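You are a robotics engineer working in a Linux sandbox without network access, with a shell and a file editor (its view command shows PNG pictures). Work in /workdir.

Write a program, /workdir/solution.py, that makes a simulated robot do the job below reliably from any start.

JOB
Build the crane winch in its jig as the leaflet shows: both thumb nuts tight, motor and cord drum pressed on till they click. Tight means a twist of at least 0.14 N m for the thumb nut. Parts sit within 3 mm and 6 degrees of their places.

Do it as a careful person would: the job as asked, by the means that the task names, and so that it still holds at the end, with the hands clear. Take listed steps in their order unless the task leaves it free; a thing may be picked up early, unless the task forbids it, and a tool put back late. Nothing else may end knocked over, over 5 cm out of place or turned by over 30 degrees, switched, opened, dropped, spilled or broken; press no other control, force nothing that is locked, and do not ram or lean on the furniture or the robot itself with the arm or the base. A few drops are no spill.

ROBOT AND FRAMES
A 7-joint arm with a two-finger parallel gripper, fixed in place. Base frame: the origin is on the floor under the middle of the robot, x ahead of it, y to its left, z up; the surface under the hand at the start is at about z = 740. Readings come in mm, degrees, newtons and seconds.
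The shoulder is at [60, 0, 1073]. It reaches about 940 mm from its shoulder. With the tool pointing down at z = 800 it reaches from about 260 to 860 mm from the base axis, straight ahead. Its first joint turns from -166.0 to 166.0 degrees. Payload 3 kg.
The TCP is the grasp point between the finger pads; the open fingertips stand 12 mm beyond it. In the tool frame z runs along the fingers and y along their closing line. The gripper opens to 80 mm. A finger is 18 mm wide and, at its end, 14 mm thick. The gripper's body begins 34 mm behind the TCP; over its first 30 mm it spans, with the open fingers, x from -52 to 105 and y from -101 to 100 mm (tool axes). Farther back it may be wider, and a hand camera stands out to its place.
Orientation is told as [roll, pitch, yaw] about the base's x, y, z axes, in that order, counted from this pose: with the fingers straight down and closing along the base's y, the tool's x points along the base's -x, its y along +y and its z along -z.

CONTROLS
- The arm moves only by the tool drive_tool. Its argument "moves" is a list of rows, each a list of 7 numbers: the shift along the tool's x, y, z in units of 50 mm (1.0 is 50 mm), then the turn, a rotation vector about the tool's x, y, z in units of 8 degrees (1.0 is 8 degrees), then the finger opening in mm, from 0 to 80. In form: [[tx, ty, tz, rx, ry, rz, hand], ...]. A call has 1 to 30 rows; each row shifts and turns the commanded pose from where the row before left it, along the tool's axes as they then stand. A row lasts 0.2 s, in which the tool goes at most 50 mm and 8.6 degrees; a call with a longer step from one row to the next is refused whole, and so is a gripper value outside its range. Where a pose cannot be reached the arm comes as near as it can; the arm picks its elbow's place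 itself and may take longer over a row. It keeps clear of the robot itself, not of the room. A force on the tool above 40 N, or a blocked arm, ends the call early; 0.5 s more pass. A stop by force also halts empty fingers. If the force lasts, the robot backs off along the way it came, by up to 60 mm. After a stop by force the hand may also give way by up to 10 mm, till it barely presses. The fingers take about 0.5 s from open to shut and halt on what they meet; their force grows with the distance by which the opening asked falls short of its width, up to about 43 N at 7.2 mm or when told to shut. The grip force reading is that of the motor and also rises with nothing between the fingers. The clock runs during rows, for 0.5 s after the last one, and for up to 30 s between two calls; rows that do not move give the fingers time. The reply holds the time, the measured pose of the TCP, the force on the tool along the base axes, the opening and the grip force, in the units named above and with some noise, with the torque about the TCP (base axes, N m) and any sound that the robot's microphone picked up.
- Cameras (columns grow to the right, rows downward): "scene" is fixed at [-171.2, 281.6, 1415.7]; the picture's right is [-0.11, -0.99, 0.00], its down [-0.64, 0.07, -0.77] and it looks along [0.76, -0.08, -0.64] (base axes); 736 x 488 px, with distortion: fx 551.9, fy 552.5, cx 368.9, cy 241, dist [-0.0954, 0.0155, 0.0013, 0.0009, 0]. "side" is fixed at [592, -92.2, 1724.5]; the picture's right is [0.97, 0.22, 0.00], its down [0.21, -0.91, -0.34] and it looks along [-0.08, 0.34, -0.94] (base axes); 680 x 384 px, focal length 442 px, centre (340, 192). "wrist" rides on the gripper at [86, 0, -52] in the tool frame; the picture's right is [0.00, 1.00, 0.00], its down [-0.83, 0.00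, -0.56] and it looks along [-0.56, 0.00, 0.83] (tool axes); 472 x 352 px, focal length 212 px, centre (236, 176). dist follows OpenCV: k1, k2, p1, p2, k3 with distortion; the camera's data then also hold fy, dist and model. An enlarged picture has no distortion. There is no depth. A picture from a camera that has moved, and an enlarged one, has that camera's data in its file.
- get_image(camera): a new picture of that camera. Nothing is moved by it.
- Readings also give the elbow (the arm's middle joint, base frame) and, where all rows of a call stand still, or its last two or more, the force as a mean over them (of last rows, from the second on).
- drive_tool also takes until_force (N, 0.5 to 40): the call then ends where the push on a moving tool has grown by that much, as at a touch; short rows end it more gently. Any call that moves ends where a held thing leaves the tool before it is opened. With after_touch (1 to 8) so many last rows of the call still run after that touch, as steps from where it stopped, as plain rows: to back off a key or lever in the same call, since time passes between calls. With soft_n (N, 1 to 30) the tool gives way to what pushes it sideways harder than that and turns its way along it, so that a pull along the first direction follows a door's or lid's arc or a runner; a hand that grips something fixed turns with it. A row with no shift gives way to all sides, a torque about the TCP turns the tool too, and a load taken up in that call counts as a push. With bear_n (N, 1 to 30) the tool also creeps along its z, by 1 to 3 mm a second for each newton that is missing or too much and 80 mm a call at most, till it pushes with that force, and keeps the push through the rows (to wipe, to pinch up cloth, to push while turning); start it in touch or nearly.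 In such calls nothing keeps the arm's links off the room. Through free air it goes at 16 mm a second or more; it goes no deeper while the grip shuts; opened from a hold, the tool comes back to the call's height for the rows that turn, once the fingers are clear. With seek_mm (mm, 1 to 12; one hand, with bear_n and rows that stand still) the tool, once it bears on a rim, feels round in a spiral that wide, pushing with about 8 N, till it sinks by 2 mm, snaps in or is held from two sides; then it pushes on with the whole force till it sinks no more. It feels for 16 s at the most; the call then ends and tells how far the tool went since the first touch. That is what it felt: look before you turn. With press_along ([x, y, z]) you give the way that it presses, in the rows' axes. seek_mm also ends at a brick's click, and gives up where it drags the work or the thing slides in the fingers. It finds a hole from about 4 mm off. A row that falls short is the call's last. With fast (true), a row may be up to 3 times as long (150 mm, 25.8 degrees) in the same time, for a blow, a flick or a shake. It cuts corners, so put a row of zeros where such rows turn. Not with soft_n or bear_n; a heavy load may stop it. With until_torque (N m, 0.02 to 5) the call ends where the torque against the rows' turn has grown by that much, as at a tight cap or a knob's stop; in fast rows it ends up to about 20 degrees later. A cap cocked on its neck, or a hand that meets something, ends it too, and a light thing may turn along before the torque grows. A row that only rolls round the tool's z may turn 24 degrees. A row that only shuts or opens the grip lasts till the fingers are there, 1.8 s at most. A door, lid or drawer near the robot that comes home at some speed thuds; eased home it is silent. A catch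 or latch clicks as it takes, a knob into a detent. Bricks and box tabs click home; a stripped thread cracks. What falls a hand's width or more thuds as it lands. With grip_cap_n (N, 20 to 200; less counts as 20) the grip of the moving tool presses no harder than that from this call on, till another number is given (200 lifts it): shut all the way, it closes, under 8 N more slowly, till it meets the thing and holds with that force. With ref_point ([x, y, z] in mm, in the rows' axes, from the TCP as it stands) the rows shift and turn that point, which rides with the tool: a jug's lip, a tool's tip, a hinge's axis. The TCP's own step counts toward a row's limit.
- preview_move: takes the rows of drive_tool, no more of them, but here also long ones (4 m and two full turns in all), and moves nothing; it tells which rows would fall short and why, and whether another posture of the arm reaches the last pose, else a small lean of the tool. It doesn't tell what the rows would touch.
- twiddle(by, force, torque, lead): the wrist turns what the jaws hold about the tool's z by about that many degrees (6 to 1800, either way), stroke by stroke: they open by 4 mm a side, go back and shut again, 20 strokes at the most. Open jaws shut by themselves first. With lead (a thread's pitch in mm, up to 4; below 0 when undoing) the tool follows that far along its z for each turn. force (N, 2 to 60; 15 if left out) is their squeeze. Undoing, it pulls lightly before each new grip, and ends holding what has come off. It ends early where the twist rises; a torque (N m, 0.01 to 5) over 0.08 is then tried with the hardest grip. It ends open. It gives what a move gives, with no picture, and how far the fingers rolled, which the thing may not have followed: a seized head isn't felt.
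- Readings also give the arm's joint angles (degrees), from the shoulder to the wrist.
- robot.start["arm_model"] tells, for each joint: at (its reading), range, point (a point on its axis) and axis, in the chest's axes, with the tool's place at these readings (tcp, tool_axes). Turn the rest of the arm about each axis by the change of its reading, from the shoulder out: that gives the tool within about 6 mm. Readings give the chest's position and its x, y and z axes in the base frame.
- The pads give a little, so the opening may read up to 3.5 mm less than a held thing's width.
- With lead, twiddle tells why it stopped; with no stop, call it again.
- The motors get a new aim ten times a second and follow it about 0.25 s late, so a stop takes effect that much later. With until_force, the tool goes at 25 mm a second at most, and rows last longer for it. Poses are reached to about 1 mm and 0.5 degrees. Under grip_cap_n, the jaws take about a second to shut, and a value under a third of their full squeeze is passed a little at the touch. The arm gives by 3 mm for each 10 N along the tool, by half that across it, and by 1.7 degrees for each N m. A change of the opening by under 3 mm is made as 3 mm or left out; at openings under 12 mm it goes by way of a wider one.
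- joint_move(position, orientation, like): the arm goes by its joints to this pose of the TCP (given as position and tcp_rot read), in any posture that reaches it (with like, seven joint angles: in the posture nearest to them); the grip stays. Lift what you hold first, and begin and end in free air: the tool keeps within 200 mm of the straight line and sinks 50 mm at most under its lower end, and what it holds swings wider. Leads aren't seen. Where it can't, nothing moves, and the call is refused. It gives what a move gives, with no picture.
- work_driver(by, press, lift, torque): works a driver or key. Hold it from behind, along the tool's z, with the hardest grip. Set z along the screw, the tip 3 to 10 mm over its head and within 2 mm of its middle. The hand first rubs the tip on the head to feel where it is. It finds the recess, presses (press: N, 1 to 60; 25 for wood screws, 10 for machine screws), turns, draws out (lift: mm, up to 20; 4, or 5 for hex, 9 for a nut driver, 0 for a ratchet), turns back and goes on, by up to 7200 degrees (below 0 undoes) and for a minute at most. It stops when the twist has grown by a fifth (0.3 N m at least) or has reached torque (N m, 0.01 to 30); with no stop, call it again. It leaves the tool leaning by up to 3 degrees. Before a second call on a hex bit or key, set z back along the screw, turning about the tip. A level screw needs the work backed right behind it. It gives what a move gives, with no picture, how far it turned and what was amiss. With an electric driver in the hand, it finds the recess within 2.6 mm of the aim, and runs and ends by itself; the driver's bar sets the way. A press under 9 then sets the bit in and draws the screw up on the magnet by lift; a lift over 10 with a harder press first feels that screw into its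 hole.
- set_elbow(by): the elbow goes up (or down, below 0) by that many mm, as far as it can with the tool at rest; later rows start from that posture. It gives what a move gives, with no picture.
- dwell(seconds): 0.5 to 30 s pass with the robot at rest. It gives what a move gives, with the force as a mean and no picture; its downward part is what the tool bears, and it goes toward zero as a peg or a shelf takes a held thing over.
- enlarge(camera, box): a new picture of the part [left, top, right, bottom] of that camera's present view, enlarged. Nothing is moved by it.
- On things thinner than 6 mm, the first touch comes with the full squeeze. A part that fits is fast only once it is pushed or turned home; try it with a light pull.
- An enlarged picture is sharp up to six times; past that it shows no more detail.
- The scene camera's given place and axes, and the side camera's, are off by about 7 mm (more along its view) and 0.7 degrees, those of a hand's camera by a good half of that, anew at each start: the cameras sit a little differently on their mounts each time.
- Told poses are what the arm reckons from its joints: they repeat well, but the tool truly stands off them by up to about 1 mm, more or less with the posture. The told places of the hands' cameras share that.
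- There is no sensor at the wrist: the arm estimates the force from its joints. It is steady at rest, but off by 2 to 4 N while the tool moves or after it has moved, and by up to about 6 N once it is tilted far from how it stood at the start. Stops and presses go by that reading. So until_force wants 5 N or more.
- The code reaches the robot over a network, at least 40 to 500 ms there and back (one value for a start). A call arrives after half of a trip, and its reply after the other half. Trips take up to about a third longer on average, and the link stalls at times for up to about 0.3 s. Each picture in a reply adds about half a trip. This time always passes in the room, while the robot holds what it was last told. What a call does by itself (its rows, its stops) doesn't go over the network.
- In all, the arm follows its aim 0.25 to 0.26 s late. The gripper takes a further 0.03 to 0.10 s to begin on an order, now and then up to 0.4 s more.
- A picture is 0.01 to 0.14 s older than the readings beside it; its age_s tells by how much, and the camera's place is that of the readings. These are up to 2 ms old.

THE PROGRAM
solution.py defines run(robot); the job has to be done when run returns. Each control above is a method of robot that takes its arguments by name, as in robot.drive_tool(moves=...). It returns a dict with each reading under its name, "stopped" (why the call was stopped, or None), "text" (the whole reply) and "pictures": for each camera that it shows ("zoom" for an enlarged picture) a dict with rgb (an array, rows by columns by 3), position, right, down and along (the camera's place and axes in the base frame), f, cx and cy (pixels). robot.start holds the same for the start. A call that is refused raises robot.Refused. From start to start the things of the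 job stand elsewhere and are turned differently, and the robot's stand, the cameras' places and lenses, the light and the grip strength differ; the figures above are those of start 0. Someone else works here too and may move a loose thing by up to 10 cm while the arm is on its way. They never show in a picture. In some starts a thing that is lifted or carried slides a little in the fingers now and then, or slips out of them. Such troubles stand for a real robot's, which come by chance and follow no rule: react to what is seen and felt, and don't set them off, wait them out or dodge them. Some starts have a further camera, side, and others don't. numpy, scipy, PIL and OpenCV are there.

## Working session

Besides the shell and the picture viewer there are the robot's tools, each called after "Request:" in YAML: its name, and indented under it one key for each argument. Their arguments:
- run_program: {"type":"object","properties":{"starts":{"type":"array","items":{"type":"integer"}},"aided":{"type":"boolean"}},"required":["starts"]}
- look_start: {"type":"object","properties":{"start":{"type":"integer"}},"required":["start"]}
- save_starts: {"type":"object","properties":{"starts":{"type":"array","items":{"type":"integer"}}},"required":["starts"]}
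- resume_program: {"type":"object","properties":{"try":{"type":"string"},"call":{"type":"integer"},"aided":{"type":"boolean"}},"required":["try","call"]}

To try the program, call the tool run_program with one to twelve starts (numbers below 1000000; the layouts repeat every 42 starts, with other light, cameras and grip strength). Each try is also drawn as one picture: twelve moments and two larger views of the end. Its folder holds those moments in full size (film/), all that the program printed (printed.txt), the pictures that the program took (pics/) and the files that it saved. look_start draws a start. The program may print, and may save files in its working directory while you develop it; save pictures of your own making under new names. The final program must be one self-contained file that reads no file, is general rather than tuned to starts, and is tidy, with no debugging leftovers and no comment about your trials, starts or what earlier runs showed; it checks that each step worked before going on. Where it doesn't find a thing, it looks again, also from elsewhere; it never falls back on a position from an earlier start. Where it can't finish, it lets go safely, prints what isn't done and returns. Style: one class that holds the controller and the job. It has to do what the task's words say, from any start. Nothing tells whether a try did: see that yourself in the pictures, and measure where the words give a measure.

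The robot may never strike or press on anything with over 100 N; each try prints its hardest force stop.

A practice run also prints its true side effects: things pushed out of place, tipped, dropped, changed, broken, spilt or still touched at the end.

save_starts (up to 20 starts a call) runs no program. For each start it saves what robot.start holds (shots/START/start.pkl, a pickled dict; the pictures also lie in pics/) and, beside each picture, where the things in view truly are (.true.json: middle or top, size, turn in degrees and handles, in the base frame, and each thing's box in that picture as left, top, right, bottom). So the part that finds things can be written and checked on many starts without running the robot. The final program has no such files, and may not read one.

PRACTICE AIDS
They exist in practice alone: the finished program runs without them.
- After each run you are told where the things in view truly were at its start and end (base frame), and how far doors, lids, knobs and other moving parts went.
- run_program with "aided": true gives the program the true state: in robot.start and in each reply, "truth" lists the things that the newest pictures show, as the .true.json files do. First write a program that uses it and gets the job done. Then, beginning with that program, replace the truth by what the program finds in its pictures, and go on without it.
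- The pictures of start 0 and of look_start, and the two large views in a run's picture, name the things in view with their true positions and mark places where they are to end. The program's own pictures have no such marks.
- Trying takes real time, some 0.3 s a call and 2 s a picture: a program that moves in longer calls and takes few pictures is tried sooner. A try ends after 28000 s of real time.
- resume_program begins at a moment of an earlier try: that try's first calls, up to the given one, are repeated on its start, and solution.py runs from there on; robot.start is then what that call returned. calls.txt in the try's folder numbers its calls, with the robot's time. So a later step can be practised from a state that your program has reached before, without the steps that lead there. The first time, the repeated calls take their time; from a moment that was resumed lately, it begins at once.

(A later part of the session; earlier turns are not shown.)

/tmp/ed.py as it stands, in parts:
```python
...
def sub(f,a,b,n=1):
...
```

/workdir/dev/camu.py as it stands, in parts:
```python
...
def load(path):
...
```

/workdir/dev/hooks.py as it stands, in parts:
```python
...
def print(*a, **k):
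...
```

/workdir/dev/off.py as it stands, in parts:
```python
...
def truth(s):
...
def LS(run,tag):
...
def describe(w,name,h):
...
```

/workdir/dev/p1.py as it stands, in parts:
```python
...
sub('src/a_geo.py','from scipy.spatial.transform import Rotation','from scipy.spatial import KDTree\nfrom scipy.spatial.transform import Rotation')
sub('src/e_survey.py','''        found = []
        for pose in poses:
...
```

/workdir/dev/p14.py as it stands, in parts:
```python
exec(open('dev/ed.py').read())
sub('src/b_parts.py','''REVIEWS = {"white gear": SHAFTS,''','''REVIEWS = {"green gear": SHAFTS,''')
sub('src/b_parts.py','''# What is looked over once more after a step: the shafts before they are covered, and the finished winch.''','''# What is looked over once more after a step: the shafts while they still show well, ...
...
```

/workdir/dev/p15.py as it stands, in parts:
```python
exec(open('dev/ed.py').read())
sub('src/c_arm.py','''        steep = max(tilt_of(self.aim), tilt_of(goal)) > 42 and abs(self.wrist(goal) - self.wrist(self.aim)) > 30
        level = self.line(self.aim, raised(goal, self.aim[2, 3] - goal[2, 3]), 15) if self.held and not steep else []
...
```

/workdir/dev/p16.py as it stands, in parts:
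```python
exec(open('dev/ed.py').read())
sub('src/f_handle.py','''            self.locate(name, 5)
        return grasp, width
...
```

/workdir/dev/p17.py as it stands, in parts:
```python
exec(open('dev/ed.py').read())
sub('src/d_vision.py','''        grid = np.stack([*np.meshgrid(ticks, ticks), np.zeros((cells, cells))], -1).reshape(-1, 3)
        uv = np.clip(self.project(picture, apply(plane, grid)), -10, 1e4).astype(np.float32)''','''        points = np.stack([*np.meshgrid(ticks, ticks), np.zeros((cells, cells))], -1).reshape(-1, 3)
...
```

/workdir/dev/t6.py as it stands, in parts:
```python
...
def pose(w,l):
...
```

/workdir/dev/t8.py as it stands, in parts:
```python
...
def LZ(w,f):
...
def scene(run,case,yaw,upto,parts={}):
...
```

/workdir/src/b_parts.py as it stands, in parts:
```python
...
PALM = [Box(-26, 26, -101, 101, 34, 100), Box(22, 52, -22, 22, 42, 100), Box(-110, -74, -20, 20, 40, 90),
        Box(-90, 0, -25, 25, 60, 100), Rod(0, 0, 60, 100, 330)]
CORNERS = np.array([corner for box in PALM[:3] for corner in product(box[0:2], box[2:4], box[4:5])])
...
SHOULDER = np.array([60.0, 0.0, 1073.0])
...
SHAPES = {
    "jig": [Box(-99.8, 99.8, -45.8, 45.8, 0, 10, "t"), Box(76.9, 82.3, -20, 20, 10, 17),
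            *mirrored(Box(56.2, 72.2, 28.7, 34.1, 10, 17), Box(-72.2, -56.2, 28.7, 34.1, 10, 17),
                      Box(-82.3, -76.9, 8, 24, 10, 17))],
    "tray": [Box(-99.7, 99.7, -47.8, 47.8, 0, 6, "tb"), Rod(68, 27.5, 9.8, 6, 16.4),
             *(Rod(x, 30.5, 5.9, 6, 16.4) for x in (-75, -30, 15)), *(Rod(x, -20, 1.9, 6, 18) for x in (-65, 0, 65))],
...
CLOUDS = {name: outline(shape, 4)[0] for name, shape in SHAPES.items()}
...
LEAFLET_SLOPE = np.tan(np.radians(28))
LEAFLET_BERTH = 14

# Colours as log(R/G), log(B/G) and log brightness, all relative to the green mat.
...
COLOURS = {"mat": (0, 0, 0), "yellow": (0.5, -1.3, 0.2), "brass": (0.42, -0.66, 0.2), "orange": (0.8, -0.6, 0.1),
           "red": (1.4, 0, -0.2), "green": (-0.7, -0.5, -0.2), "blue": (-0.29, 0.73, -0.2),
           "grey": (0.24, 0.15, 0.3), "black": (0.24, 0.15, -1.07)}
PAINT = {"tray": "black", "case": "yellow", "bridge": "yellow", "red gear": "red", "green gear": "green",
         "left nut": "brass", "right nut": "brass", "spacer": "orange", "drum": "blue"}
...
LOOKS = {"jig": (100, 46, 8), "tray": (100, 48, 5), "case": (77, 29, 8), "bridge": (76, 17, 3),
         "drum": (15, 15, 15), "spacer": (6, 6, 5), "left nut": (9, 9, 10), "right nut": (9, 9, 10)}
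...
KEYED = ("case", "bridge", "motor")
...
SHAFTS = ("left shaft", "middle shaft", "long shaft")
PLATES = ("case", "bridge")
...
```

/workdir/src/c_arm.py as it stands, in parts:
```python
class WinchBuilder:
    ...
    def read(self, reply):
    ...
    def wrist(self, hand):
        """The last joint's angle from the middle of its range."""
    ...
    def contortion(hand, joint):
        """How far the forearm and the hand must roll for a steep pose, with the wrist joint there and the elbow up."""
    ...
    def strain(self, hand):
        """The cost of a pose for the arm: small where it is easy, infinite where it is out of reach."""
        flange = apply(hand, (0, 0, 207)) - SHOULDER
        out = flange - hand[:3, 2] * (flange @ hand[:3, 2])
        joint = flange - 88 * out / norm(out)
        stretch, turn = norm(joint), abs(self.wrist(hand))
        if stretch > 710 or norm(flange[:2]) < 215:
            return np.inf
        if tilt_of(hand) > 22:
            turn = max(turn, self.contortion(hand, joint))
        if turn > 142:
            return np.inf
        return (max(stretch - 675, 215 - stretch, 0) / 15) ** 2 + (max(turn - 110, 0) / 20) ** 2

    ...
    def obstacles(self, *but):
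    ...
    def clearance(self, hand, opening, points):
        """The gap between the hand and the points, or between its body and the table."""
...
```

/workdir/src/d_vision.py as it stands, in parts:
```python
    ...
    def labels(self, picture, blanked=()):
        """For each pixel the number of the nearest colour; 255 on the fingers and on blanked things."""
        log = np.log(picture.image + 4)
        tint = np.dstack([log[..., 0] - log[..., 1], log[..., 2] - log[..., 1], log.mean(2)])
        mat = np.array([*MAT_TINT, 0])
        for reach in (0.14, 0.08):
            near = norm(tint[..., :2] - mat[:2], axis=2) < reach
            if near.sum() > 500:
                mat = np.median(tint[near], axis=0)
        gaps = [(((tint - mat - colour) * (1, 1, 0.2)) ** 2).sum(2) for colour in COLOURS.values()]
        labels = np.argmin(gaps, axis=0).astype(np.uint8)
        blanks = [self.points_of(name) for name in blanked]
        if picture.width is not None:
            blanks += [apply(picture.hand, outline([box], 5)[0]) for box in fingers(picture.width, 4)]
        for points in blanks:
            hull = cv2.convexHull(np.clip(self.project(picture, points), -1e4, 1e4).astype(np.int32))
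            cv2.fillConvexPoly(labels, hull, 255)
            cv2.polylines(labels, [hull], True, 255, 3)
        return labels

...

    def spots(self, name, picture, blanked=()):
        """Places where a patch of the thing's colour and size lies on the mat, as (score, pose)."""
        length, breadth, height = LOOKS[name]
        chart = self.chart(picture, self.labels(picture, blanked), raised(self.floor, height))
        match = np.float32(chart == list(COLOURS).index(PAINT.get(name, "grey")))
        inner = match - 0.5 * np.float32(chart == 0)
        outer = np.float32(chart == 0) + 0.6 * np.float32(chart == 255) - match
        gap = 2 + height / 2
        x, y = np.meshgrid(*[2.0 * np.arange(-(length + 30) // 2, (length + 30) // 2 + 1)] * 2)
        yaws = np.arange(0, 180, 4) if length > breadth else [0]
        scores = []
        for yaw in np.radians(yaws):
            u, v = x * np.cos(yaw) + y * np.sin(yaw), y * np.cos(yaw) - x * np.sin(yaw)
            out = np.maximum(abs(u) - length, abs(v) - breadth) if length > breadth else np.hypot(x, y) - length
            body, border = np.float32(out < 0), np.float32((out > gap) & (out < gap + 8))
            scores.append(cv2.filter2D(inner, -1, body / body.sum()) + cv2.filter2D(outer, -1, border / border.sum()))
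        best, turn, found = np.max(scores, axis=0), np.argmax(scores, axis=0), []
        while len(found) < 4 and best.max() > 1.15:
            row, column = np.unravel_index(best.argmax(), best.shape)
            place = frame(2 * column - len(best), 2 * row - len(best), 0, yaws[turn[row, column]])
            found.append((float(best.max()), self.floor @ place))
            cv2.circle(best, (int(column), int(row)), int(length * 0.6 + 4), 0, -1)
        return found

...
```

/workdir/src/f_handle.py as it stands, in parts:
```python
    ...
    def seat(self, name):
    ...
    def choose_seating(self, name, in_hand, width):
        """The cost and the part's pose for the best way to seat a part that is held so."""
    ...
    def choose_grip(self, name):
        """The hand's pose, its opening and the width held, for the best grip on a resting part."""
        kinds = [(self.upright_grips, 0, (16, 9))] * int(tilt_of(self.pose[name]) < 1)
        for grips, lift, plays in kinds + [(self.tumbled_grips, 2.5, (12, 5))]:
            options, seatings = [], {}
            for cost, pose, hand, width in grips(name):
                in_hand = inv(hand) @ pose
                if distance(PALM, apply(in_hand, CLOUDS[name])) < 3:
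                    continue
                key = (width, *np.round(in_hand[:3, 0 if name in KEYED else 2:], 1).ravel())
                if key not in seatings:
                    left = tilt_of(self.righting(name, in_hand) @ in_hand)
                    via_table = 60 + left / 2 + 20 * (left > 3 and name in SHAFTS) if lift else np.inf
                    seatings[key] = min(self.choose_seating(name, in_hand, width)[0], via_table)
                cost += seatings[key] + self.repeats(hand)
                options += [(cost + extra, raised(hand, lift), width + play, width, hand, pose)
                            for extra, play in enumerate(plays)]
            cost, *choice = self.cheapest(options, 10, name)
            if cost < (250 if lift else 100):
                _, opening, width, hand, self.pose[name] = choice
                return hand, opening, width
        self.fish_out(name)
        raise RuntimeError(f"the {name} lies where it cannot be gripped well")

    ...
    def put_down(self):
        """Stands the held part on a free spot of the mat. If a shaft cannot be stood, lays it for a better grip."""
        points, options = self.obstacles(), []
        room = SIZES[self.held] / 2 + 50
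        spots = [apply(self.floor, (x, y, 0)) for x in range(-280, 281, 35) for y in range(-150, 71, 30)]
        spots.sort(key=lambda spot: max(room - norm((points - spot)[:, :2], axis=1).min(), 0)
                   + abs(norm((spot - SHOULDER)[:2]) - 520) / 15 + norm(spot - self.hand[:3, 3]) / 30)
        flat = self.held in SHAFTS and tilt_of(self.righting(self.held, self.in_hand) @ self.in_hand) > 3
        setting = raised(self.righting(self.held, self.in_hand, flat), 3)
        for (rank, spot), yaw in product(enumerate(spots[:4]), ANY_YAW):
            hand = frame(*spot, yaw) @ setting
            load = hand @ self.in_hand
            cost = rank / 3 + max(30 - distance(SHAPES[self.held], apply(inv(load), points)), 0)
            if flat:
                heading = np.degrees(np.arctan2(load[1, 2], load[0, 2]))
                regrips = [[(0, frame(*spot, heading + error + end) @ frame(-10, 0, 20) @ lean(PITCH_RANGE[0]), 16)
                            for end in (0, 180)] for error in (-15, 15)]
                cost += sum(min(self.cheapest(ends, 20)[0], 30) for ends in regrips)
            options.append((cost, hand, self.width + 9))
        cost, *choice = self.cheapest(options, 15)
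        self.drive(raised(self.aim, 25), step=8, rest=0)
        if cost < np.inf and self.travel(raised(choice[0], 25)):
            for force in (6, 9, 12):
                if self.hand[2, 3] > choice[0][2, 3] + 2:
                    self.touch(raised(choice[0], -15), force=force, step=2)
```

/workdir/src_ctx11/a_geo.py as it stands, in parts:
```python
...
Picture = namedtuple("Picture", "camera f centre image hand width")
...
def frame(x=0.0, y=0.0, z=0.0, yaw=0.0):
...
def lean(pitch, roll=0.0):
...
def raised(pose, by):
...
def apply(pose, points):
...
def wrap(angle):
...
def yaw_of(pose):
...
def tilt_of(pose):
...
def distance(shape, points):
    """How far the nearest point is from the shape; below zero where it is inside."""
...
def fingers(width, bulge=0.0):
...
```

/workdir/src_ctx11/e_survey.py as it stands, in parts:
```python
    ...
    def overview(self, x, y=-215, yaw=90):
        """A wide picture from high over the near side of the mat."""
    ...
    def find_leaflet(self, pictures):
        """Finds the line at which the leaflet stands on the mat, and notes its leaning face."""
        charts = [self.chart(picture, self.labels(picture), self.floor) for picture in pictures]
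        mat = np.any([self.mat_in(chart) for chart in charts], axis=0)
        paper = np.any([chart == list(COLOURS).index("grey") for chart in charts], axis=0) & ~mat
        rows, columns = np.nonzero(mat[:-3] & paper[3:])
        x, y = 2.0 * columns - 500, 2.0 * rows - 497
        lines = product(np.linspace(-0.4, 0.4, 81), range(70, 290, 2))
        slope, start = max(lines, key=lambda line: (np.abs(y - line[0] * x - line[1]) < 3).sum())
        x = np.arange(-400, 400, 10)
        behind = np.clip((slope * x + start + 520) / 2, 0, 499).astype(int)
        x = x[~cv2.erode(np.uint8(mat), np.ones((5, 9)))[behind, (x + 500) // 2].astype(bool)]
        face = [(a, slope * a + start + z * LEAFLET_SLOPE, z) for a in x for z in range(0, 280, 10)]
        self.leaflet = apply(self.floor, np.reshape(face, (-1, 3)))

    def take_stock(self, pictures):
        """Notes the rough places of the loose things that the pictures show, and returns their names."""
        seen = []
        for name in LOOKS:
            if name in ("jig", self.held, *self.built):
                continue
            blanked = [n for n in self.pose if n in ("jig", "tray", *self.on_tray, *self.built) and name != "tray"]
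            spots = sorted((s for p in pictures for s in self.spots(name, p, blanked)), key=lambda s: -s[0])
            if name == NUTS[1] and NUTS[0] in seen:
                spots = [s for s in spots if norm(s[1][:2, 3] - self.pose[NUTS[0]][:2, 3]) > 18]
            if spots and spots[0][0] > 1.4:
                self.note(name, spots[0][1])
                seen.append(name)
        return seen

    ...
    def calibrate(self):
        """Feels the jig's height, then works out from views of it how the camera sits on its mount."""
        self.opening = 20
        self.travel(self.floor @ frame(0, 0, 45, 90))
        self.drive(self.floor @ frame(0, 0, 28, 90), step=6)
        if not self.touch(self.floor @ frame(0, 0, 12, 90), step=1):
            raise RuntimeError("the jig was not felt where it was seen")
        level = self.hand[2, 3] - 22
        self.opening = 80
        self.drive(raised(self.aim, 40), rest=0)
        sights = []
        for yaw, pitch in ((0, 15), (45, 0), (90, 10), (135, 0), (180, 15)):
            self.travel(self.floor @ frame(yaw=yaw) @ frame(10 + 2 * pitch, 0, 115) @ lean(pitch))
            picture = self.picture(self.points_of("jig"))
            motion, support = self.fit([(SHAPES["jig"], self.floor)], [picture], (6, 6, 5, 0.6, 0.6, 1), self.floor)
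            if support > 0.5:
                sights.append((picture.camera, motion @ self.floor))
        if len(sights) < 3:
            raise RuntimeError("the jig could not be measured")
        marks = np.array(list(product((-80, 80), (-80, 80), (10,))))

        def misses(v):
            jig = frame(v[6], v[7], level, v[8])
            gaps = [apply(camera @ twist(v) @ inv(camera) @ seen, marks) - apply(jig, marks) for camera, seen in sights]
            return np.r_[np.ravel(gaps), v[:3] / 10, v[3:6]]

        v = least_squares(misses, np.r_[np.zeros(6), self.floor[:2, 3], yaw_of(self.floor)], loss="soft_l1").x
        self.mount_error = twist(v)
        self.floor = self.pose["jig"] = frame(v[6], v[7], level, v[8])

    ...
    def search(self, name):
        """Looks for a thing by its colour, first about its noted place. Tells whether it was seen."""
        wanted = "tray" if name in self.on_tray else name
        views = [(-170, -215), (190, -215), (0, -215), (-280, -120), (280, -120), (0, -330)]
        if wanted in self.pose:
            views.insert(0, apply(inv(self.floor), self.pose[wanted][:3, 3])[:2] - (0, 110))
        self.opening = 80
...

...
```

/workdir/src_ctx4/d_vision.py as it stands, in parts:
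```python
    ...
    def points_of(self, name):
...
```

```bash
cd /workdir; cp -r src src_ctx12; head -c 1500 runs/046_start38/calls.txt; echo; grep -n -i 'stop\|force' runs/046_start38/calls.txt | head -20 | cut -c1-260; echo; cat runs/046_start39/printed.txt | uniq -c; wc -l runs/046_start39/calls.txt; sed -n 1,110p runs/046_start39/calls.txt | cut -c1-150 | awk 'NR>48'
```

```text
1 3.6 s drive_tool
2 3.9 s enlarge
3 7.9 s drive_tool
4 8.0 s enlarge
5 10.9 s drive_tool
6 11.1 s enlarge
7 15.4 s drive_tool
8 17.1 s drive_tool
9 19.6 s drive_tool
10 20.9 s drive_tool
11 25.2 s drive_tool
12 25.4 s enlarge
13 28.4 s drive_tool
14 28.5 s enlarge
15 31.3 s drive_tool
16 31.4 s enlarge
17 34.2 s drive_tool
18 34.3 s enlarge
19 37.3 s drive_tool
20 37.4 s enlarge
21 64.3 s drive_tool
22 64.5 s enlarge
23 72.9 s drive_tool
24 73.1 s enlarge
25 77.2 s drive_tool
26 79.1 s drive_tool
27 79.2 s enlarge
28 81.0 s drive_tool
29 83.0 s drive_tool
30 86.9 s drive_tool
31 87.0 s enlarge
32 87.3 s enlarge
33 89.7 s drive_tool
34 89.8 s enlarge
35 90.0 s enlarge
36 93.0 s drive_tool
37 95.2 s drive_tool
38 96.7 s drive_tool
39 98.1 s drive_tool
40 99.8 s drive_tool
41 99.9 s enlarge
42 103.7 s drive_tool
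43 103.8 s enlarge
44 104.3 s enlarge
45 105.7 s drive_tool
46 107.6 s drive_tool
47 107.7 s enlarge
48 109.3 s drive_tool
49 111.4 s drive_tool
50 116.0 s drive_tool
51 116.2 s enlarge
52 116.4 s enlarge
53 118.3 s drive_tool
54 118.4 s enlarge
55 118.6 s enlarge
56 121.1 s drive_tool
57 123.2 s drive_tool
58 125.2 s drive_tool
59 126.8 s drive_tool
60 128.1 s drive_tool
61 129.7 s drive_tool
62 129.9 s enlarge
63 133.3 s drive_tool
64 133.5 s enlarge
65 134.0 s enlarge
66 135.9 s drive_tool
67 137.7 s drive_tool
68 137.8 s enlarge
69 139.5 s drive_tool
70 141.6 s drive_tool
71 145.6 s drive_tool
72 145.7 s enlarge
73 145.9 s enlarge
74 147.8 s drive_tool
75 148.0 s en

      1 Trying again: the left shaft slipped out of the fingers.
     15 Trying again: the left shaft lies where it cannot be gripped well.
      1 Stopped: no way was found to mount the left shaft.
      1 Not done: left shaft, middle shaft, long shaft, red gear, green gear, white gear, bridge, left nut, right nut, motor, spacer, drum.
171 runs/046_start39/calls.txt
49 140.8 s enlarge
50 142.5 s drive_tool
51 144.4 s drive_tool
52 144.6 s enlarge
53 146.4 s drive_tool
54 148.6 s drive_tool
55 152.2 s drive_tool
56 153.8 s drive_tool
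57 155.5 s drive_tool
58 157.4 s drive_tool
59 157.6 s enlarge
60 161.6 s drive_tool
61 161.8 s enlarge
62 165.1 s drive_tool
63 165.4 s enlarge
64 174.1 s drive_tool
65 174.4 s enlarge
66 178.9 s drive_tool
67 179.2 s enlarge
68 183.1 s drive_tool
69 183.4 s enlarge
70 187.3 s drive_tool
71 187.5 s enlarge
72 212.4 s drive_tool
73 214.2 s drive_tool
74 214.4 s enlarge
75 218.3 s drive_tool
76 218.5 s enlarge
77 222.4 s drive_tool
78 222.7 s enlarge
79 245.8 s drive_tool
80 247.6 s drive_tool
81 247.8 s enlarge
82 251.7 s drive_tool
83 252.0 s enlarge
84 255.9 s drive_tool
85 256.1 s enlarge
86 282.6 s drive_tool
87 284.4 s drive_tool
88 284.7 s enlarge
89 288.6 s drive_tool
90 288.9 s enlarge
91 293.0 s drive_tool
92 293.3 s enlarge
93 317.9 s drive_tool
94 319.7 s drive_tool
95 320.0 s enlarge
96 323.9 s drive_tool
97 324.2 s enlarge
98 328.1 s drive_tool
99 328.4 s enlarge
100 354.1 s drive_tool
101 355.8 s drive_tool
102 356.0 s enlarge
103 359.9 s drive_tool
104 360.2 s enlarge
105 364.1 s drive_tool
106 364.4 s enlarge
107 390.5 s drive_tool
108 392.2 s drive_tool
109 392.5 s enlarge
110 396.4 s drive_tool
```

```bash
cd /workdir; cat > dev/wr.py <<'E'
exec(open('dev/off.py').read())
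import re
rows=[]
for d in sorted(glob.glob('runs/04[34]_start*')):
    try: w=LS(d[5:],'survey')
    except Exception: continue
    on=False
    for l in open(d+'/log.txt'):
        if 'STATE survey' in l: on=True
        m=re.search(r" p \[(.*?)\] \[(.*?)\] F .* j3/7 (\S+) (\S+)",l)
        if on and m:
            p=apply(w.floor,eval(m[1])); r=np.array(eval(m[2]))+[0,0,yaw_of(w.floor)]
            h=frame(*p); h[:3,:3]=Rotation.from_euler('xyz',r,degrees=True).as_matrix()
            rows.append((tilt_of(h),w.wrist(h),float(m[4])+45,float(m[3]),norm((p-SHOULDER)[:2])))
a=np.array(rows); e=wrap(a[:,2]-a[:,1])
for lo,hi in ((0,3),(3,12),(12,22)):
    k=(a[:,0]>=lo)&(a[:,0]<hi); print(lo,hi,k.sum(),np.percentile(e[k],(0,1,5,50,95,99,100)).round(1))
    k&=abs(a[:,1])>115; print('    big',k.sum(),np.percentile(e[k]*np.sign(a[k,1]),(0,5,50,95,100)).round(1) if k.any() else '')
print(np.percentile(abs(a[:,3]),(50,90,99,100)))
E
python dev/wr.py
```

```text
0 3 4876 [-66.3 -41.8 -23.2  -1.4  20.4  34.7  42. ]
    big 122 [-40.1 -34.6 -18.4   4.5   7.2]
3 12 584 [-40.3 -38.5 -17.4   1.   29.   39.6  44.2]
    big 8 [-3.1 -3.1 -2.6 -1.5 -1.3]
12 22 322 [-28.7 -26.1  -7.8  20.   48.5  54.9  57.2]
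    big 36 [-26.8 -26.6 -18.7  -4.   -3.9]
[ 15.1  32.4 109.  123.5]
```

```bash
cd /workdir; cat > dev/p18.py <<'E'
exec(open('dev/ed.py').read())
sub('src/c_arm.py','''        if tilt_of(hand) > 22:
            turn = max(turn, self.contortion(hand, joint))
        if turn > 142:
            return np.inf
''','''        steep = tilt_of(hand) > 22
        if steep:
            turn = max(turn, self.contortion(hand, joint))
        if turn > (142 if steep else 150):
            return np.inf
''')
sub('src/f_handle.py','''                    via_table = 60 + left / 2 + 20 * (left > 3 and name in SHAFTS) if lift else np.inf
                    seatings[key] = min(self.choose_seating(name, in_hand, width)[0], via_table)
''','''                    via_table = 60 + left / 2 + 20 * (left > 3 and name in SHAFTS)
                    seatings[key] = self.choose_seating(name, in_hand, width)[0]
                    if lift or name in PLATES:
                        seatings[key] = min(seatings[key], via_table)
''')
sub('src/f_handle.py','''            cost = rank / 3 + max(30 - distance(SHAPES[self.held], apply(inv(load), points)), 0)
            if flat:
''','''            cost = rank / 3 + max(30 - distance(SHAPES[self.held], apply(inv(load), points)), 0)
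            if self.held in KEYED and tilt_of(load) < 45:
                cost += abs(wrap(yaw_of(load) - yaw_of(self.seat(self.held)))) / 30
            if flat:
''')
E
python dev/p18.py; cat > dev/t10.py <<'E'
exec(open('dev/t8.py').read().split("if __name__")[0])
# leaflet extents on the final runs
def old(w,pics): w.find_leaflet(pics); L=apply(inv(w.floor),w.leaflet); return L[L[:,2]<1]
for d in sorted(glob.glob('runs/04[34]_start*')):
    w=LS(d[5:],'survey'); s=int(d.split('start')[1])%42
    fs=sorted(glob.glob(d+'/o*.pkl'))[:6]
    P=[pickle.load(open(f,'rb'))[0] for f in fs if int(f[-7:-4])<12][-2:]
    pics=[Picture(*p)._replace(image=cv2.imdecode(p[3],1).astype('f4')) for p in P]
    L=old(w,pics); T=[t for t in truth(s) if t['name']=='leaflet']
    tr=''
    if T:
        c=apply(inv(w.floor),T[0]['centre']); a=wrap(T[0]['yaw']-yaw_of(w.floor)); tr=f'true x {c[0]-210+96*np.sin(np.radians(a)):.0f}..{c[0]+210+96*np.sin(np.radians(a)):.0f} y {c[1]-96:.0f} yaw {a:.0f}'
    x=L[:,0].round().astype(int); runs=np.split(x,np.nonzero(np.diff(x)>11)[0]+1)
    print(d[5:],s,[(int(r[0]),int(r[-1])) for r in runs],'y',L[[0,-1],1].round(),tr)
E
python dev/t10.py
```

```text
043_start169 1 [(-400, -350), (-290, -220), (-110, 330), (360, 390)] y [130.  98.] true x -107..313 y 107 yaw -3
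043_start174 6 [(-400, -280), (-130, 300)] y [ 82. 166.] 
043_start176 8 [(-400, -380), (-240, 200), (390, 390)] y [188. 212.] 
043_start177 9 [(-400, -380), (-260, 170)] y [164. 181.] 
043_start178 10 [(-400, -380), (-240, 190)] y [184. 202.] 
043_start179 11 [(-400, -340), (-120, 310)] y [ 90. 168.] 
043_start180 12 [(-400, -400), (-260, 180), (390, 390)] y [210. 170.] 
043_start181 13 [(-400, -380), (-220, 220)] y [180. 192.] 
043_start182 14 [(-400, -340), (-270, 150)] y [ 72. 193.] true x -269..151 y 144 yaw 12
043_start184 16 [(-400, -360), (-250, 180)] y [148. 212.] 
043_start186 18 [(-400, -350), (-210, 230), (390, 390)] y [128. 175.] 
043_start210 0 [(-400, -380), (-130, 310)] y [178. 185.] 
044_start181 13 [(-400, -380), (-220, 220)] y [178. 197.] 
044_start183 15 [(-400, -400), (-350, 80), (390, 390)] y [176. 136.] true x -342..78 y 159 yaw -3
044_start211 1 [(-400, -360), (-290, -220), (-110, 330), (360, 390)] y [134.  94.] true x -106..314 y 106 yaw -3
044_start212 2 [(-400, -380), (-200, -180), (-130, 300)] y [176. 204.] 
044_start213 3 [(-400, -370), (-170, 260)] y [194. 174.] 
044_start214 4 [(-220, 210), (380, 390)] y [204. 143.] 
044_start215 5 [(-400, -370), (-290, 140)] y [166. 193.] true x -276..144 y 180 yaw 3
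044_start223 13 [(-400, -390), (-220, 210)] y [180. 192.] 
044_start225 15 [(-400, -390), (-370, 80), (380, 390)] y [176. 136.] true x -341..79 y 159 yaw -3
044_start227 17 [(-400, 120), (390, 390)] y [136. 152.] 
044_start228 18 [(-400, -370), (-210, 220)] y [130. 161.] 
044_start229 19 [(-400, -380), (-210, 230), (380, 390)] y [186. 146.] 
```

```bash
cd /workdir; cat > dev/p19.py <<'E'
exec(open('dev/ed.py').read())
sub('src/e_survey.py','''        x = np.arange(-400, 400, 10)
        behind =''','''        foot, lefts = x[np.abs(y - slope * x - start) < 3], np.arange(-480, 60, 5)
        counts = np.array([((left < foot) & (foot < left + LEAFLET_WIDTH)).sum() for left in lefts])
        lefts = lefts[counts > 0.97 * counts.max()]
        x = np.arange(lefts[0], lefts[-1] + LEAFLET_WIDTH + 1, 10)
        behind =''')
sub('src/b_parts.py','''LEAFLET_BERTH = 14
''','''LEAFLET_WIDTH = 420
LEAFLET_BERTH = 14
''')
E
python dev/p19.py; python dev/t10.py; python dev/t9.py
```

```text
043_start169 1 [(-105, 325)] y [118. 101.] true x -107..313 y 107 yaw -3
043_start174 6 [(-135, 295)] y [114. 165.] 
043_start176 8 [(-240, 200)] y [193. 206.] 
043_start177 9 [(-260, 170)] y [168. 181.] 
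043_start178 10 [(-235, 195)] y [189. 202.] 
043_start179 11 [(-125, 315)] y [120. 169.] 
043_start180 12 [(-255, 175)] y [203. 181.] 
043_start181 13 [(-220, 220)] y [184. 192.] 
043_start182 14 [(-270, 150)] y [101. 193.] true x -269..151 y 144 yaw 12
043_start184 16 [(-245, 185)] y [165. 212.] 
043_start186 18 [(-210, 230)] y [139. 166.] 
043_start210 0 [(-125, 305)] y [181. 185.] 
044_start181 13 [(-215, 215)] y [184. 196.] 
044_start183 15 [(-350, 80)] y [174. 152.] true x -342..78 y 159 yaw -3
044_start211 1 [(-110, 320)] y [119.  98.] true x -106..314 y 106 yaw -3
044_start212 2 [(-130, 300)] y [187. 204.] 
044_start213 3 [(-175, 255)] y [187. 174.] 
044_start214 4 [(-215, 215)] y [204. 161.] 
044_start215 5 [(-285, 145)] y [172. 193.] true x -276..144 y 180 yaw 3
044_start223 13 [(-215, 215)] y [184. 192.] 
044_start225 15 [(-360, 80)] y [174. 152.] true x -341..79 y 159 yaw -3
044_start227 17 [(-315, 115)] y [138. 146.] 
044_start228 18 [(-210, 220)] y [140. 161.] 
044_start229 19 [(-205, 225)] y [176. 155.] 
leaflet x [-170, -140, -110, -80, -50, -20, 10, 40, 70, 100, 130, 160, 190, 220, 250] [[-170.  120.    0.]
 [ 260.  125.    0.]]
drum [316.02647866 131.5218613    0.5       ]
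the drum lies where it cannot be gripped well
the drum lies where it cannot be gripped well
['002', '005', '007', '394', '396', '398', '400', '402', '405']
```

```bash
cd /workdir; cat > dev/t11.py <<'E'
exec(open('dev/t8.py').read().split("if __name__")[0])
w=scene('046_start30',(596,277),-45,'drum',{'drum':(916,143,0),'tray':(636,67,-49)})
w.pose['drum']=frame(916,143,739.5,yaw_of(w.floor))
pts=w.obstacles('drum')
for pitch in (20,30,40,45):
    print('pitch',pitch)
    for yaw in range(0,136,15):
        hold=frame(0,0,2+9*abs(np.sin(np.radians(pitch))),yaw)@lean(pitch)@frame(z=12); h=w.pose['drum']@hold
        print('  ',yaw,'strain %.1f %.1f gap %.1f table %.1f'%(w.strain(h),w.strain(raised(h,40)),w.clearance(h,39,pts),apply(h,CORNERS)[:,2].min()-739.5),'seat %.1f'%w.choose_seating('drum',inv(hold),30)[0], 'palm %.1f'%distance(PALM,apply(inv(hold),CLOUDS['drum'])))
E
python dev/t11.py; awk 'NR>395' runs/046_start30/calls.txt | awk '{printf "%s:%s:%s ", $1,$2,substr($4,1,1)}'; ls runs/046_start30/pics | tail -3
```

```text
pitch 20
   0 strain inf inf gap 14.5 table 38.0 seat 0.4 palm 26.5
   15 strain inf inf gap 26.1 table 38.0 seat 0.4 palm 26.6
   30 strain inf inf gap 27.5 table 38.0 seat 0.4 palm 26.5
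   45 strain inf inf gap 12.7 table 38.0 seat 0.4 palm 26.6
   60 strain inf inf gap -5.8 table 38.0 seat 0.4 palm 26.5
   75 strain inf inf gap -20.5 table 38.0 seat 0.4 palm 26.6
   90 strain inf inf gap -19.9 table 38.0 seat 0.4 palm 26.5
   105 strain inf inf gap -13.7 table 38.0 seat 0.4 palm 26.6
   120 strain inf inf gap -22.0 table 38.0 seat 0.4 palm 26.5
   135 strain inf inf gap -23.9 table 38.0 seat 0.4 palm 26.6
pitch 30
   0 strain inf inf gap 22.3 table 27.3 seat 0.2 palm 26.8
   15 strain inf inf gap 27.3 table 27.3 seat 0.2 palm 26.8
   30 strain inf inf gap 27.3 table 27.3 seat 0.2 palm 26.8
   45 strain inf inf gap 21.5 table 27.3 seat 0.2 palm 26.8
   60 strain inf inf gap 6.9 table 27.3 seat 0.2 palm 26.8
   75 strain inf inf gap -7.0 table 27.3 seat 0.2 palm 26.8
   90 strain inf inf gap -20.5 table 27.3 seat 0.2 palm 26.8
   105 strain inf inf gap -40.6 table 27.3 seat 0.2 palm 26.8
   120 strain inf inf gap -57.6 table 27.3 seat 0.2 palm 26.8
   135 strain inf inf gap -47.3 table 27.3 seat 0.2 palm 26.8
pitch 40
   0 strain inf inf gap 15.7 table 15.7 seat 0.2 palm 27.0
   15 strain inf inf gap 15.7 table 15.7 seat 0.2 palm 27.0
   30 strain inf inf gap 15.7 table 15.7 seat 0.2 palm 27.0
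   45 strain inf inf gap 15.7 table 15.7 seat 0.2 palm 27.0
   60 strain inf inf gap 15.4 table 15.7 seat 0.2 palm 27.0
   75 strain inf inf gap 0.2 table 15.7 seat 0.2 palm 27.0
   90 strain inf inf gap -10.1 table 15.7 seat 0.2 palm 27.0
   105 strain inf inf gap -25.3 table 15.7 seat 0.2 palm 27.0
   120 strain inf inf gap -36.1 table 15.7 seat 0.2 palm 27.0
   135 strain inf inf gap -50.4 table 15.7 seat 0.2 palm 27.1
pitch 45
   0 strain inf inf gap 9.8 table 9.8 seat inf palm 27.2
   15 strain inf inf gap 9.8 table 9.8 seat inf palm 27.2
   30 strain inf inf gap 9.8 table 9.8 seat inf palm 27.2
   45 strain inf inf gap 9.8 table 9.8 seat inf palm 27.2
   60 strain inf inf gap 9.8 table 9.8 seat inf palm 27.2
   75 strain inf inf gap 4.6 table 9.8 seat inf palm 27.2
   90 strain inf inf gap -7.2 table 9.8 seat inf palm 27.2
   105 strain inf inf gap -22.1 table 9.8 seat inf palm 27.2
   120 strain inf inf gap -26.9 table 9.8 seat inf palm 27.2
   135 strain inf inf gap -40.3 table 9.8 seat inf palm 27.2
396:818.2:e 397:820.0:d 398:821.8:d 399:821.8:e 400:823.5:d 401:825.5:d 402:828.5:d 403:828.6:e 404:828.7:e 405:831.9:d 406:831.9:e 407:832.0:e 408:835.0:d 409:837.0:d 410:839.2:d 411:841.0:d 412:842.9:d 413:844.3:d 414:845.9:d 415:845.9:e 416:847.9:d 417:847.9:e 418:848.1:e 419:848.4:e 420:848.7:e 421:849.0:e 422:849.2:e 423:849.5:e 472_zoom.png
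473_zoom.json
473_zoom.png
```

```bash
cd /workdir; sed -i 's/range(0,136,15)/range(180,301,15)/; s/(20,30,40,45)/(30,40,45)/' dev/t11.py; sed -i "s/'strain %.1f %.1f/'wrist %.0f'%w.wrist(h),'strain %.1f %.1f/" dev/t11.py; python dev/t11.py
```

```text
pitch 30
   180 wrist -80 strain inf inf gap -14.2 table 27.3 seat 0.2 palm 26.9
   195 wrist -95 strain inf inf gap -23.9 table 27.3 seat 0.2 palm 26.9
   210 wrist -110 strain inf 3.7 gap -23.4 table 27.3 seat 0.2 palm 26.9
   225 wrist -125 strain 5.1 2.9 gap -22.4 table 27.3 seat 0.2 palm 26.8
   240 wrist -141 strain inf inf gap -11.2 table 27.3 seat 0.2 palm 26.8
   255 wrist -156 strain inf inf gap -0.2 table 27.3 seat 0.2 palm 26.8
   270 wrist -171 strain inf inf gap 13.8 table 27.3 seat 0.2 palm 26.8
   285 wrist 174 strain inf inf gap 20.6 table 27.3 seat 0.2 palm 26.8
   300 wrist 159 strain inf inf gap 5.4 table 27.3 seat 0.2 palm 26.8
pitch 40
   180 wrist -80 strain inf inf gap -23.1 table 15.7 seat 0.2 palm 27.1
   195 wrist -95 strain inf 3.3 gap -23.1 table 15.7 seat 0.2 palm 27.1
   210 wrist -110 strain 2.7 0.9 gap -24.9 table 15.7 seat 0.2 palm 27.1
   225 wrist -125 strain 2.3 0.9 gap -21.9 table 15.7 seat 0.2 palm 27.1
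   240 wrist -141 strain inf inf gap -7.9 table 15.7 seat 0.2 palm 27.0
   255 wrist -156 strain inf inf gap 8.5 table 15.7 seat 0.2 palm 27.0
   270 wrist -171 strain inf inf gap 15.7 table 15.7 seat 0.2 palm 27.0
   285 wrist 174 strain inf inf gap 15.7 table 15.7 seat 0.2 palm 27.0
   300 wrist 159 strain inf inf gap 15.7 table 15.7 seat 0.2 palm 27.0
pitch 45
   180 wrist -80 strain inf inf gap -22.9 table 9.8 seat inf palm 27.3
   195 wrist -95 strain 4.6 2.2 gap -23.2 table 9.8 seat inf palm 27.2
   210 wrist -110 strain 1.8 0.4 gap -24.7 table 9.8 seat inf palm 27.2
   225 wrist -125 strain 2.4 1.1 gap -20.2 table 9.8 seat inf palm 27.2
   240 wrist -141 strain inf inf gap -5.6 table 9.8 seat inf palm 27.2
   255 wrist -156 strain inf inf gap 9.5 table 9.8 seat inf palm 27.2
   270 wrist -171 strain inf inf gap 9.8 table 9.8 seat inf palm 27.2
   285 wrist 174 strain inf inf gap 9.8 table 9.8 seat inf palm 27.2
   300 wrist 159 strain inf inf gap 9.8 table 9.8 seat inf palm 27.2
```

```bash
cd /workdir; cat > dev/t12.py <<'E'
exec(open('dev/t8.py').read().split("if __name__")[0])
w=scene('046_start30',(596,277),-45,'drum',{'drum':(916,143,0),'tray':(636,67,-49)})
fs=sorted(glob.glob('runs/046_start30/pics/*_zoom.png'))
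for f in fs[-48:]:
    p=LZ(w,f); h=p.hand; P=inv(w.floor)@h
    print(f[-12:-9],np.round(P[:3,3]),'yaw %.0f pitch %.0f wrist %.0f strain %.1f f %.0f'%(yaw_of(P),-np.degrees(np.arcsin(h[2,0])),w.wrist(h),w.strain(h),p.f))
E
python dev/t12.py | tail -36;  awk 'NR>423' runs/046_start30/calls.txt | awk '{printf "%s:%s:%s ", $1,$2,substr($4,1,1)}'
```

```text
375 [-42.  -2. 115.] yaw -180 pitch -0 wrist -60 strain 0.0 f 1007
377 [-100.   91.   49.] yaw 75 pitch -0 wrist 52 strain 0.0 f 1058
380 [-100.   90.   14.] yaw 75 pitch -0 wrist 52 strain 0.0 f 1058
384 [ 29.  -2. 123.] yaw 15 pitch 0 wrist 99 strain 0.0 f 300
385 [ 29.  -2. 123.] yaw 15 pitch 0 wrist 99 strain 0.0 f 726
387 [29. -2. 88.] yaw 15 pitch 0 wrist 99 strain 0.0 f 262
388 [29. -2. 88.] yaw 15 pitch 0 wrist 99 strain 0.0 f 1058
395 [ 28.  -1. 106.] yaw 15 pitch 0 wrist 99 strain 0.0 f 1058
398 [ 322. -101.  270.] yaw 90 pitch 8 wrist -2 strain 0.0 f 212
401 [ 314. -100.  271.] yaw 90 pitch 8 wrist -2 strain 0.0 f 212
405 [287. 122. 205.] yaw -155 pitch 30 wrist -104 strain 0.0 f 813
407 [294. 113. 205.] yaw -135 pitch 30 wrist -125 strain 0.6 f 950
409 [287. 122. 205.] yaw -155 pitch 30 wrist -105 strain 0.0 f 813
412 [285. 117. 204.] yaw -155 pitch 30 wrist -105 strain 0.0 f 813
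414 [291. 108. 205.] yaw -135 pitch 30 wrist -125 strain 0.6 f 954
416 [285. 117. 205.] yaw -155 pitch 30 wrist -104 strain 0.0 f 812
420 [285. 117. 204.] yaw -155 pitch 30 wrist -105 strain 0.0 f 812
422 [291. 108. 205.] yaw -135 pitch 30 wrist -125 strain 0.6 f 955
424 [285. 117. 205.] yaw -155 pitch 30 wrist -105 strain 0.0 f 812
439 [  30. -167.  171.] yaw 125 pitch -0 wrist -18 strain 0.0 f 902
441 [ -51. -145.  171.] yaw 25 pitch -0 wrist 92 strain 0.0 f 858
443 [ 37. -84. 171.] yaw -135 pitch 0 wrist -115 strain 0.1 f 962
445 [  -2. -121.   64.] yaw -134 pitch 0 wrist -113 strain 0.0 f 904
448 [  -2. -121.   14.] yaw -134 pitch 0 wrist -113 strain 0.0 f 720
452 [ 27.  -2. 122.] yaw -135 pitch 0 wrist -111 strain 0.0 f 410
453 [ 27.  -2. 122.] yaw -135 pitch 0 wrist -111 strain 0.0 f 545
456 [28. -0. 88.] yaw -135 pitch 1 wrist -111 strain 0.0 f 362
457 [28. -0. 88.] yaw -135 pitch 1 wrist -111 strain 0.0 f 723
465 [ 29.  -0. 114.] yaw -135 pitch 1 wrist -111 strain 0.0 f 890
467 [ 34.  37. 175.] yaw -135 pitch 0 wrist -110 strain 0.0 f 518
468 [ 34.  37. 175.] yaw -135 pitch 0 wrist -110 strain 0.0 f 518
469 [ 34.  37. 175.] yaw -135 pitch 0 wrist -110 strain 0.0 f 591
470 [ 34.  37. 175.] yaw -135 pitch 0 wrist -110 strain 0.0 f 1058
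471 [ 34.  37. 175.] yaw -135 pitch 0 wrist -110 strain 0.0 f 1058
472 [ 34.  37. 175.] yaw -135 pitch 0 wrist -110 strain 0.0 f 1058
473 [ 34.  37. 175.] yaw -135 pitch 0 wrist -110 strain 0.0 f 1058
```

```bash
cd /workdir; cat > dev/t11.py <<'E'
exec(open('dev/t8.py').read().split("if __name__")[0])
w=scene('046_start30',(596,277),-45,'drum',{'drum':(916,143,0),'tray':(636,67,-49)})
w.pose['drum']=frame(916,143,739.5,yaw_of(w.floor))
pts=w.obstacles('drum')
def info(hand):
    flange = apply(hand, (0, 0, 207)) - SHOULDER
    out = flange - hand[:3, 2] * (flange @ hand[:3, 2])
    joint = flange - 88 * out / norm(out)
    return norm(joint), w.contortion(hand,joint) if norm(joint)<719 else 0
for z in (2,14):
  for pitch in (30,40,50,58):
    print('z',z,'pitch',pitch)
    for yaw in (225,235,240,245,250,255,260,270):
        hold=frame(0,0,z+9*abs(np.sin(np.radians(pitch))),yaw)@lean(pitch)@frame(z=12); h=w.pose['drum']@hold
        print('  ',yaw,'wrist %.0f'%w.wrist(h),'stretch %.0f cont %.0f gap %.1f table %.1f'%(*info(h),distance(PALM+fingers(39),apply(inv(h),pts)),apply(h,CORNERS)[:,2].min()-739.5))
E
python dev/t11.py; python - <<'E'
import pickle
s=pickle.load(open('/workdir/shots/30/start.pkl','rb')); print(s['arm_model'])
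E
```

```text
z 2 pitch 30
   225 wrist -125 stretch 707 cont 115 gap -22.4 table 27.3
   235 wrist -136 stretch 706 cont 136 gap -14.9 table 27.3
   240 wrist -141 stretch 706 cont 147 gap -11.2 table 27.3
   245 wrist -146 stretch 707 cont 157 gap -7.3 table 27.3
   250 wrist -151 stretch 708 cont 167 gap -3.4 table 27.3
   255 wrist -156 stretch 710 cont 175 gap -0.2 table 27.3
   260 wrist -161 stretch 713 cont 178 gap 8.0 table 27.3
   270 wrist -171 stretch 720 cont 0 gap 13.8 table 27.3
z 2 pitch 40
   225 wrist -125 stretch 694 cont 84 gap -21.9 table 15.7
   235 wrist -136 stretch 694 cont 139 gap -12.7 table 15.7
   240 wrist -141 stretch 694 cont 170 gap -7.9 table 15.7
   245 wrist -146 stretch 695 cont 171 gap -3.6 table 15.7
   250 wrist -151 stretch 696 cont 161 gap 0.1 table 15.7
   255 wrist -156 stretch 698 cont 154 gap 8.5 table 15.7
   260 wrist -161 stretch 700 cont 150 gap 11.0 table 15.7
   270 wrist -171 stretch 708 cont 145 gap 16.1 table 15.7
z 2 pitch 50
   225 wrist -125 stretch 691 cont 151 gap -19.5 table 3.8
   235 wrist -136 stretch 691 cont 178 gap -10.5 table 3.8
   240 wrist -141 stretch 691 cont 163 gap -4.4 table 3.8
   245 wrist -146 stretch 691 cont 148 gap 1.4 table 3.8
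   250 wrist -151 stretch 691 cont 133 gap 6.9 table 3.8
   255 wrist -156 stretch 691 cont 120 gap 9.7 table 3.8
   260 wrist -161 stretch 693 cont 113 gap 12.4 table 3.8
   270 wrist -171 stretch 700 cont 119 gap 18.4 table 3.8
z 2 pitch 58
   225 wrist -125 stretch 693 cont 163 gap -19.5 table -5.9
   235 wrist -136 stretch 695 cont 179 gap -9.3 table -5.9
   240 wrist -141 stretch 694 cont 171 gap -3.5 table -5.9
   245 wrist -146 stretch 693 cont 161 gap 2.7 table -5.9
   250 wrist -151 stretch 691 cont 149 gap 6.0 table -5.9
   255 wrist -156 stretch 690 cont 138 gap 9.5 table -5.9
   260 wrist -161 stretch 691 cont 127 gap 13.2 table -5.9
   270 wrist -171 stretch 697 cont 108 gap 20.1 table -5.9
z 14 pitch 30
   225 wrist -125 stretch 704 cont 115 gap -20.1 table 39.3
   235 wrist -136 stretch 703 cont 136 gap -11.0 table 39.3
   240 wrist -141 stretch 703 cont 147 gap -7.1 table 39.3
   245 wrist -146 stretch 704 cont 157 gap -3.2 table 39.3
   250 wrist -151 stretch 705 cont 167 gap -0.5 table 39.3
   255 wrist -156 stretch 708 cont 175 gap 4.7 table 39.3
   260 wrist -161 stretch 710 cont 178 gap 12.4 table 39.3
   270 wrist -171 stretch 717 cont 168 gap 17.7 table 39.3
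z 14 pitch 40
   225 wrist -125 stretch 691 cont 84 gap -17.9 table 27.7
   235 wrist -136 stretch 690 cont 139 gap -8.4 table 27.7
   240 wrist -141 stretch 690 cont 170 gap -3.4 table 27.7
   245 wrist -146 stretch 691 cont 171 gap -1.1 table 27.7
   250 wrist -151 stretch 692 cont 161 gap 5.2 table 27.7
   255 wrist -156 stretch 694 cont 154 gap 12.2 table 27.7
   260 wrist -161 stretch 697 cont 150 gap 14.6 table 27.7
   270 wrist -171 stretch 704 cont 144 gap 20.6 table 27.7
z 14 pitch 50
   225 wrist -125 stretch 686 cont 151 gap -15.7 table 15.8
   235 wrist -136 stretch 687 cont 178 gap -5.9 table 15.8
   240 wrist -141 stretch 686 cont 163 gap -2.5 table 15.8
   245 wrist -146 stretch 686 cont 148 gap 5.1 table 15.8
   250 wrist -151 stretch 687 cont 133 gap 11.0 table 15.8
   255 wrist -156 stretch 688 cont 121 gap 13.9 table 15.8
   260 wrist -161 stretch 689 cont 112 gap 17.0 table 15.8
   270 wrist -171 stretch 697 cont 119 gap 22.3 table 15.8
z 14 pitch 58
   225 wrist -125 stretch 689 cont 163 gap -15.7 table 6.1
   235 wrist -136 stretch 691 cont 179 gap -5.7 table 6.1
   240 wrist -141 stretch 690 cont 171 gap 0.4 table 6.1
   245 wrist -146 stretch 688 cont 161 gap 7.1 table 6.1
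   250 wrist -151 stretch 687 cont 149 gap 10.6 table 6.1
   255 wrist -156 stretch 686 cont 138 gap 14.4 table 6.1
   260 wrist -161 stretch 687 cont 127 gap 18.0 table 6.1
   270 wrist -171 stretch 693 cont 108 gap 22.4 table 6.1
{'at': [44.44, -16.4, 0.32, 140.97, 0.15, 55.53, 44.67], 'range': [[-164.0, 164.0], [-99.0, 99.0], [-164.0, 164.0], [6.0, 174.0], [-164.0, 164.0], [-33.0, 179.0], [-209.0, 119.0]], 'point': [[60.0, 0.0, 0.0], [60.0, 0.0, 0.0], [-3.7, -62.5, 303.1], [52.5, -6.7, 326.4], [310.5, 248.7, 176.5], [310.5, 248.7, 176.5], [372.9, 310.4, 69.3]], 'axis': [[0.0, 0.0, 1.0], [-0.7001, 0.714, 0.0], [-0.2016, -0.1977, 0.9593], [-0.704, 0.7102, -0.0016], [0.5855, 0.579, -0.5674], [-0.7029, 0.7113, 0.0006], [-0.0016, -0.0008, -1.0]], 'slides': [False, False, False, False, False, False, False], 'tcp': [372.7, 310.3, -30.7], 'tool_axes': [[-1.0, 0.0002, 0.0016], [0.0002, 1.0, -0.0008], [-0.0016, -0.0008, -1.0]]}
```

```bash
cd /workdir; cat > dev/p20.py <<'E'
exec(open('dev/ed.py').read())
# B
sub('src/d_vision.py','''        """For each pixel the number of the nearest colour; 255 on the fingers and on blanked things."""''',
'''        """For each pixel the number of the nearest colour; 255 on the fingers and on the blanked clouds of points."""''')
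sub('src/d_vision.py','''        blanks = [self.points_of(name) for name in blanked]
''','''        blanks = list(blanked)
''')
sub('src/d_vision.py','''    def spots(self, name, picture, blanked=()):
        """Places where a patch of the thing's colour and size lies on the mat, as (score, pose)."""
        length, breadth, height = LOOKS[name]
        chart = self.chart(picture, self.labels(picture, blanked), raised(self.floor, height))
        match = np.float32(chart == list(COLOURS).index(PAINT.get(name, "grey")))
        inner = match - 0.5 * np.float32(chart == 0)
        outer = np.float32(chart == 0) + 0.6 * np.float32(chart == 255) - match
''','''    def spots(self, name, picture, blanked=(), off_mat=False):
        """Places where a patch of the thing's colour and size lies on the mat, or also off it, as (score, pose)."""
        length, breadth, height = LOOKS[name]
        labels = self.labels(picture, blanked)
        if off_mat:
            labels[labels == list(COLOURS).index("grey")] = 0
        chart = self.chart(picture, labels, raised(self.floor, height), cells=650 if off_mat else 500)
        match = np.float32(chart == list(COLOURS).index(PAINT.get(name, "grey")))
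        inner = match - 0.5 * np.float32(chart == 0)
        outer = np.float32(chart == 0) + 0.6 * np.float32(chart == 255) - match
''')
sub('src/e_survey.py','''    def take_stock(self, pictures):
        """Notes the rough places of the loose things that the pictures show, and returns their names."""
        seen = []
        for name in LOOKS:
            if name in ("jig", self.held, *self.built):
                continue
            blanked = [n for n in self.pose if n in ("jig", "tray", *self.on_tray, *self.built) and name != "tray"]
            spots = sorted((s for p in pictures for s in self.spots(name, p, blanked)), key=lambda s: -s[0])
''','''    def take_stock(self, pictures, names=tuple(LOOKS), off_mat=False):
        """Notes the rough places of the loose things that the pictures show, and returns their names."""
        seen = []
        for name in names:
            if name in ("jig", self.held, *self.built):
                continue
            known = [n for n in self.pose if n in ("jig", "tray", *self.on_tray, *self.built) and name != "tray"]
            blanked = [*map(self.points_of, known), *[self.leaflet] * (off_mat and len(self.leaflet) > 0)]
            spots = sorted((s for p in pictures for s in self.spots(name, p, blanked, off_mat)), key=lambda s: -s[0])
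''')
sub('src/e_survey.py','''        """Looks for a thing by its colour, first about its noted place. Tells whether it was seen."""''',
'''        """Looks for a thing by its colour: about its noted place, on the mat, beside it. Tells whether it was seen."""''')
sub('src/e_survey.py','''        self.opening = 80
        return any(wanted in self.take_stock([self.overview(x, min(y, -100))]) for x, y in views)
''','''        self.opening, pictures = 80, []
        for x, y in views:
            pictures.append(self.overview(x, min(y, -100)))
            if wanted in self.take_stock(pictures[-1:]):
                return True
        return wanted in self.take_stock(pictures, [wanted], off_mat=True)
''')
E
python dev/p20.py; cat > dev/t13.py <<'E'
exec(open('dev/t8.py').read().split("if __name__")[0])
w=scene('046_start40',(489,455),-45,'drum',{'tray':(659,251,-34)})
fs=sorted(glob.glob('runs/046_start40/pics/*_zoom.png'))
wide=[f for f in fs if json.load(open(f[:-3]+'json'))['f']<212 and int(f[-12:-9])>380]
P=[LZ(w,f) for f in wide]
bl=[w.points_of(n) for n in w.pose]+[w.leaflet]
for name in ('drum','left nut','spacer','case','tray'):
    t=time.time()
    for p in P: print(name,[(round(s,2),apply(inv(w.floor),q[:3,3])[:2].round().tolist()) for s,q in w.spots(name,p,bl,True)])
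    print(time.time()-t)
print(w.take_stock(P,['drum'],True),w.pose['drum'][:3,3])
h,o,wd=w.choose_grip('drum'); print(describe(w,'drum',h),w.strain(h))
E
python dev/t13.py
```

```text
drum []
drum [(1.67, [448.0, -4.0])]
drum [(1.69, [448.0, -6.0])]
drum []
drum [(1.89, [448.0, -4.0])]
drum [(1.85, [448.0, -6.0])]
2.1386218070983887
left nut [(1.67, [-534.0, -156.0]), (1.64, [-516.0, -6.0]), (1.54, [-628.0, 86.0]), (1.38, [-552.0, -150.0])]
left nut []
left nut []
left nut [(1.73, [-596.0, 56.0]), (1.68, [-538.0, -154.0]), (1.36, [-518.0, -6.0])]
left nut []
left nut [(1.49, [-514.0, -6.0])]
1.4514319896697998
spacer []
spacer []
spacer []
spacer []
spacer []
spacer []
1.803999900817871
case []
case []
case []
case []
case []
case []
24.9849591255188
tray []
tray []
tray []
tray []
tray []
tray [(1.3, [-16.0, -462.0])]
33.33210897445679
['drum'] [806.49094475 131.852201   739.5       ]
at [448.  -4.  14.] yaw -150 pitch -0 roll 0 wrist -110 in-hand tilt 0 0.0870121894121447
```

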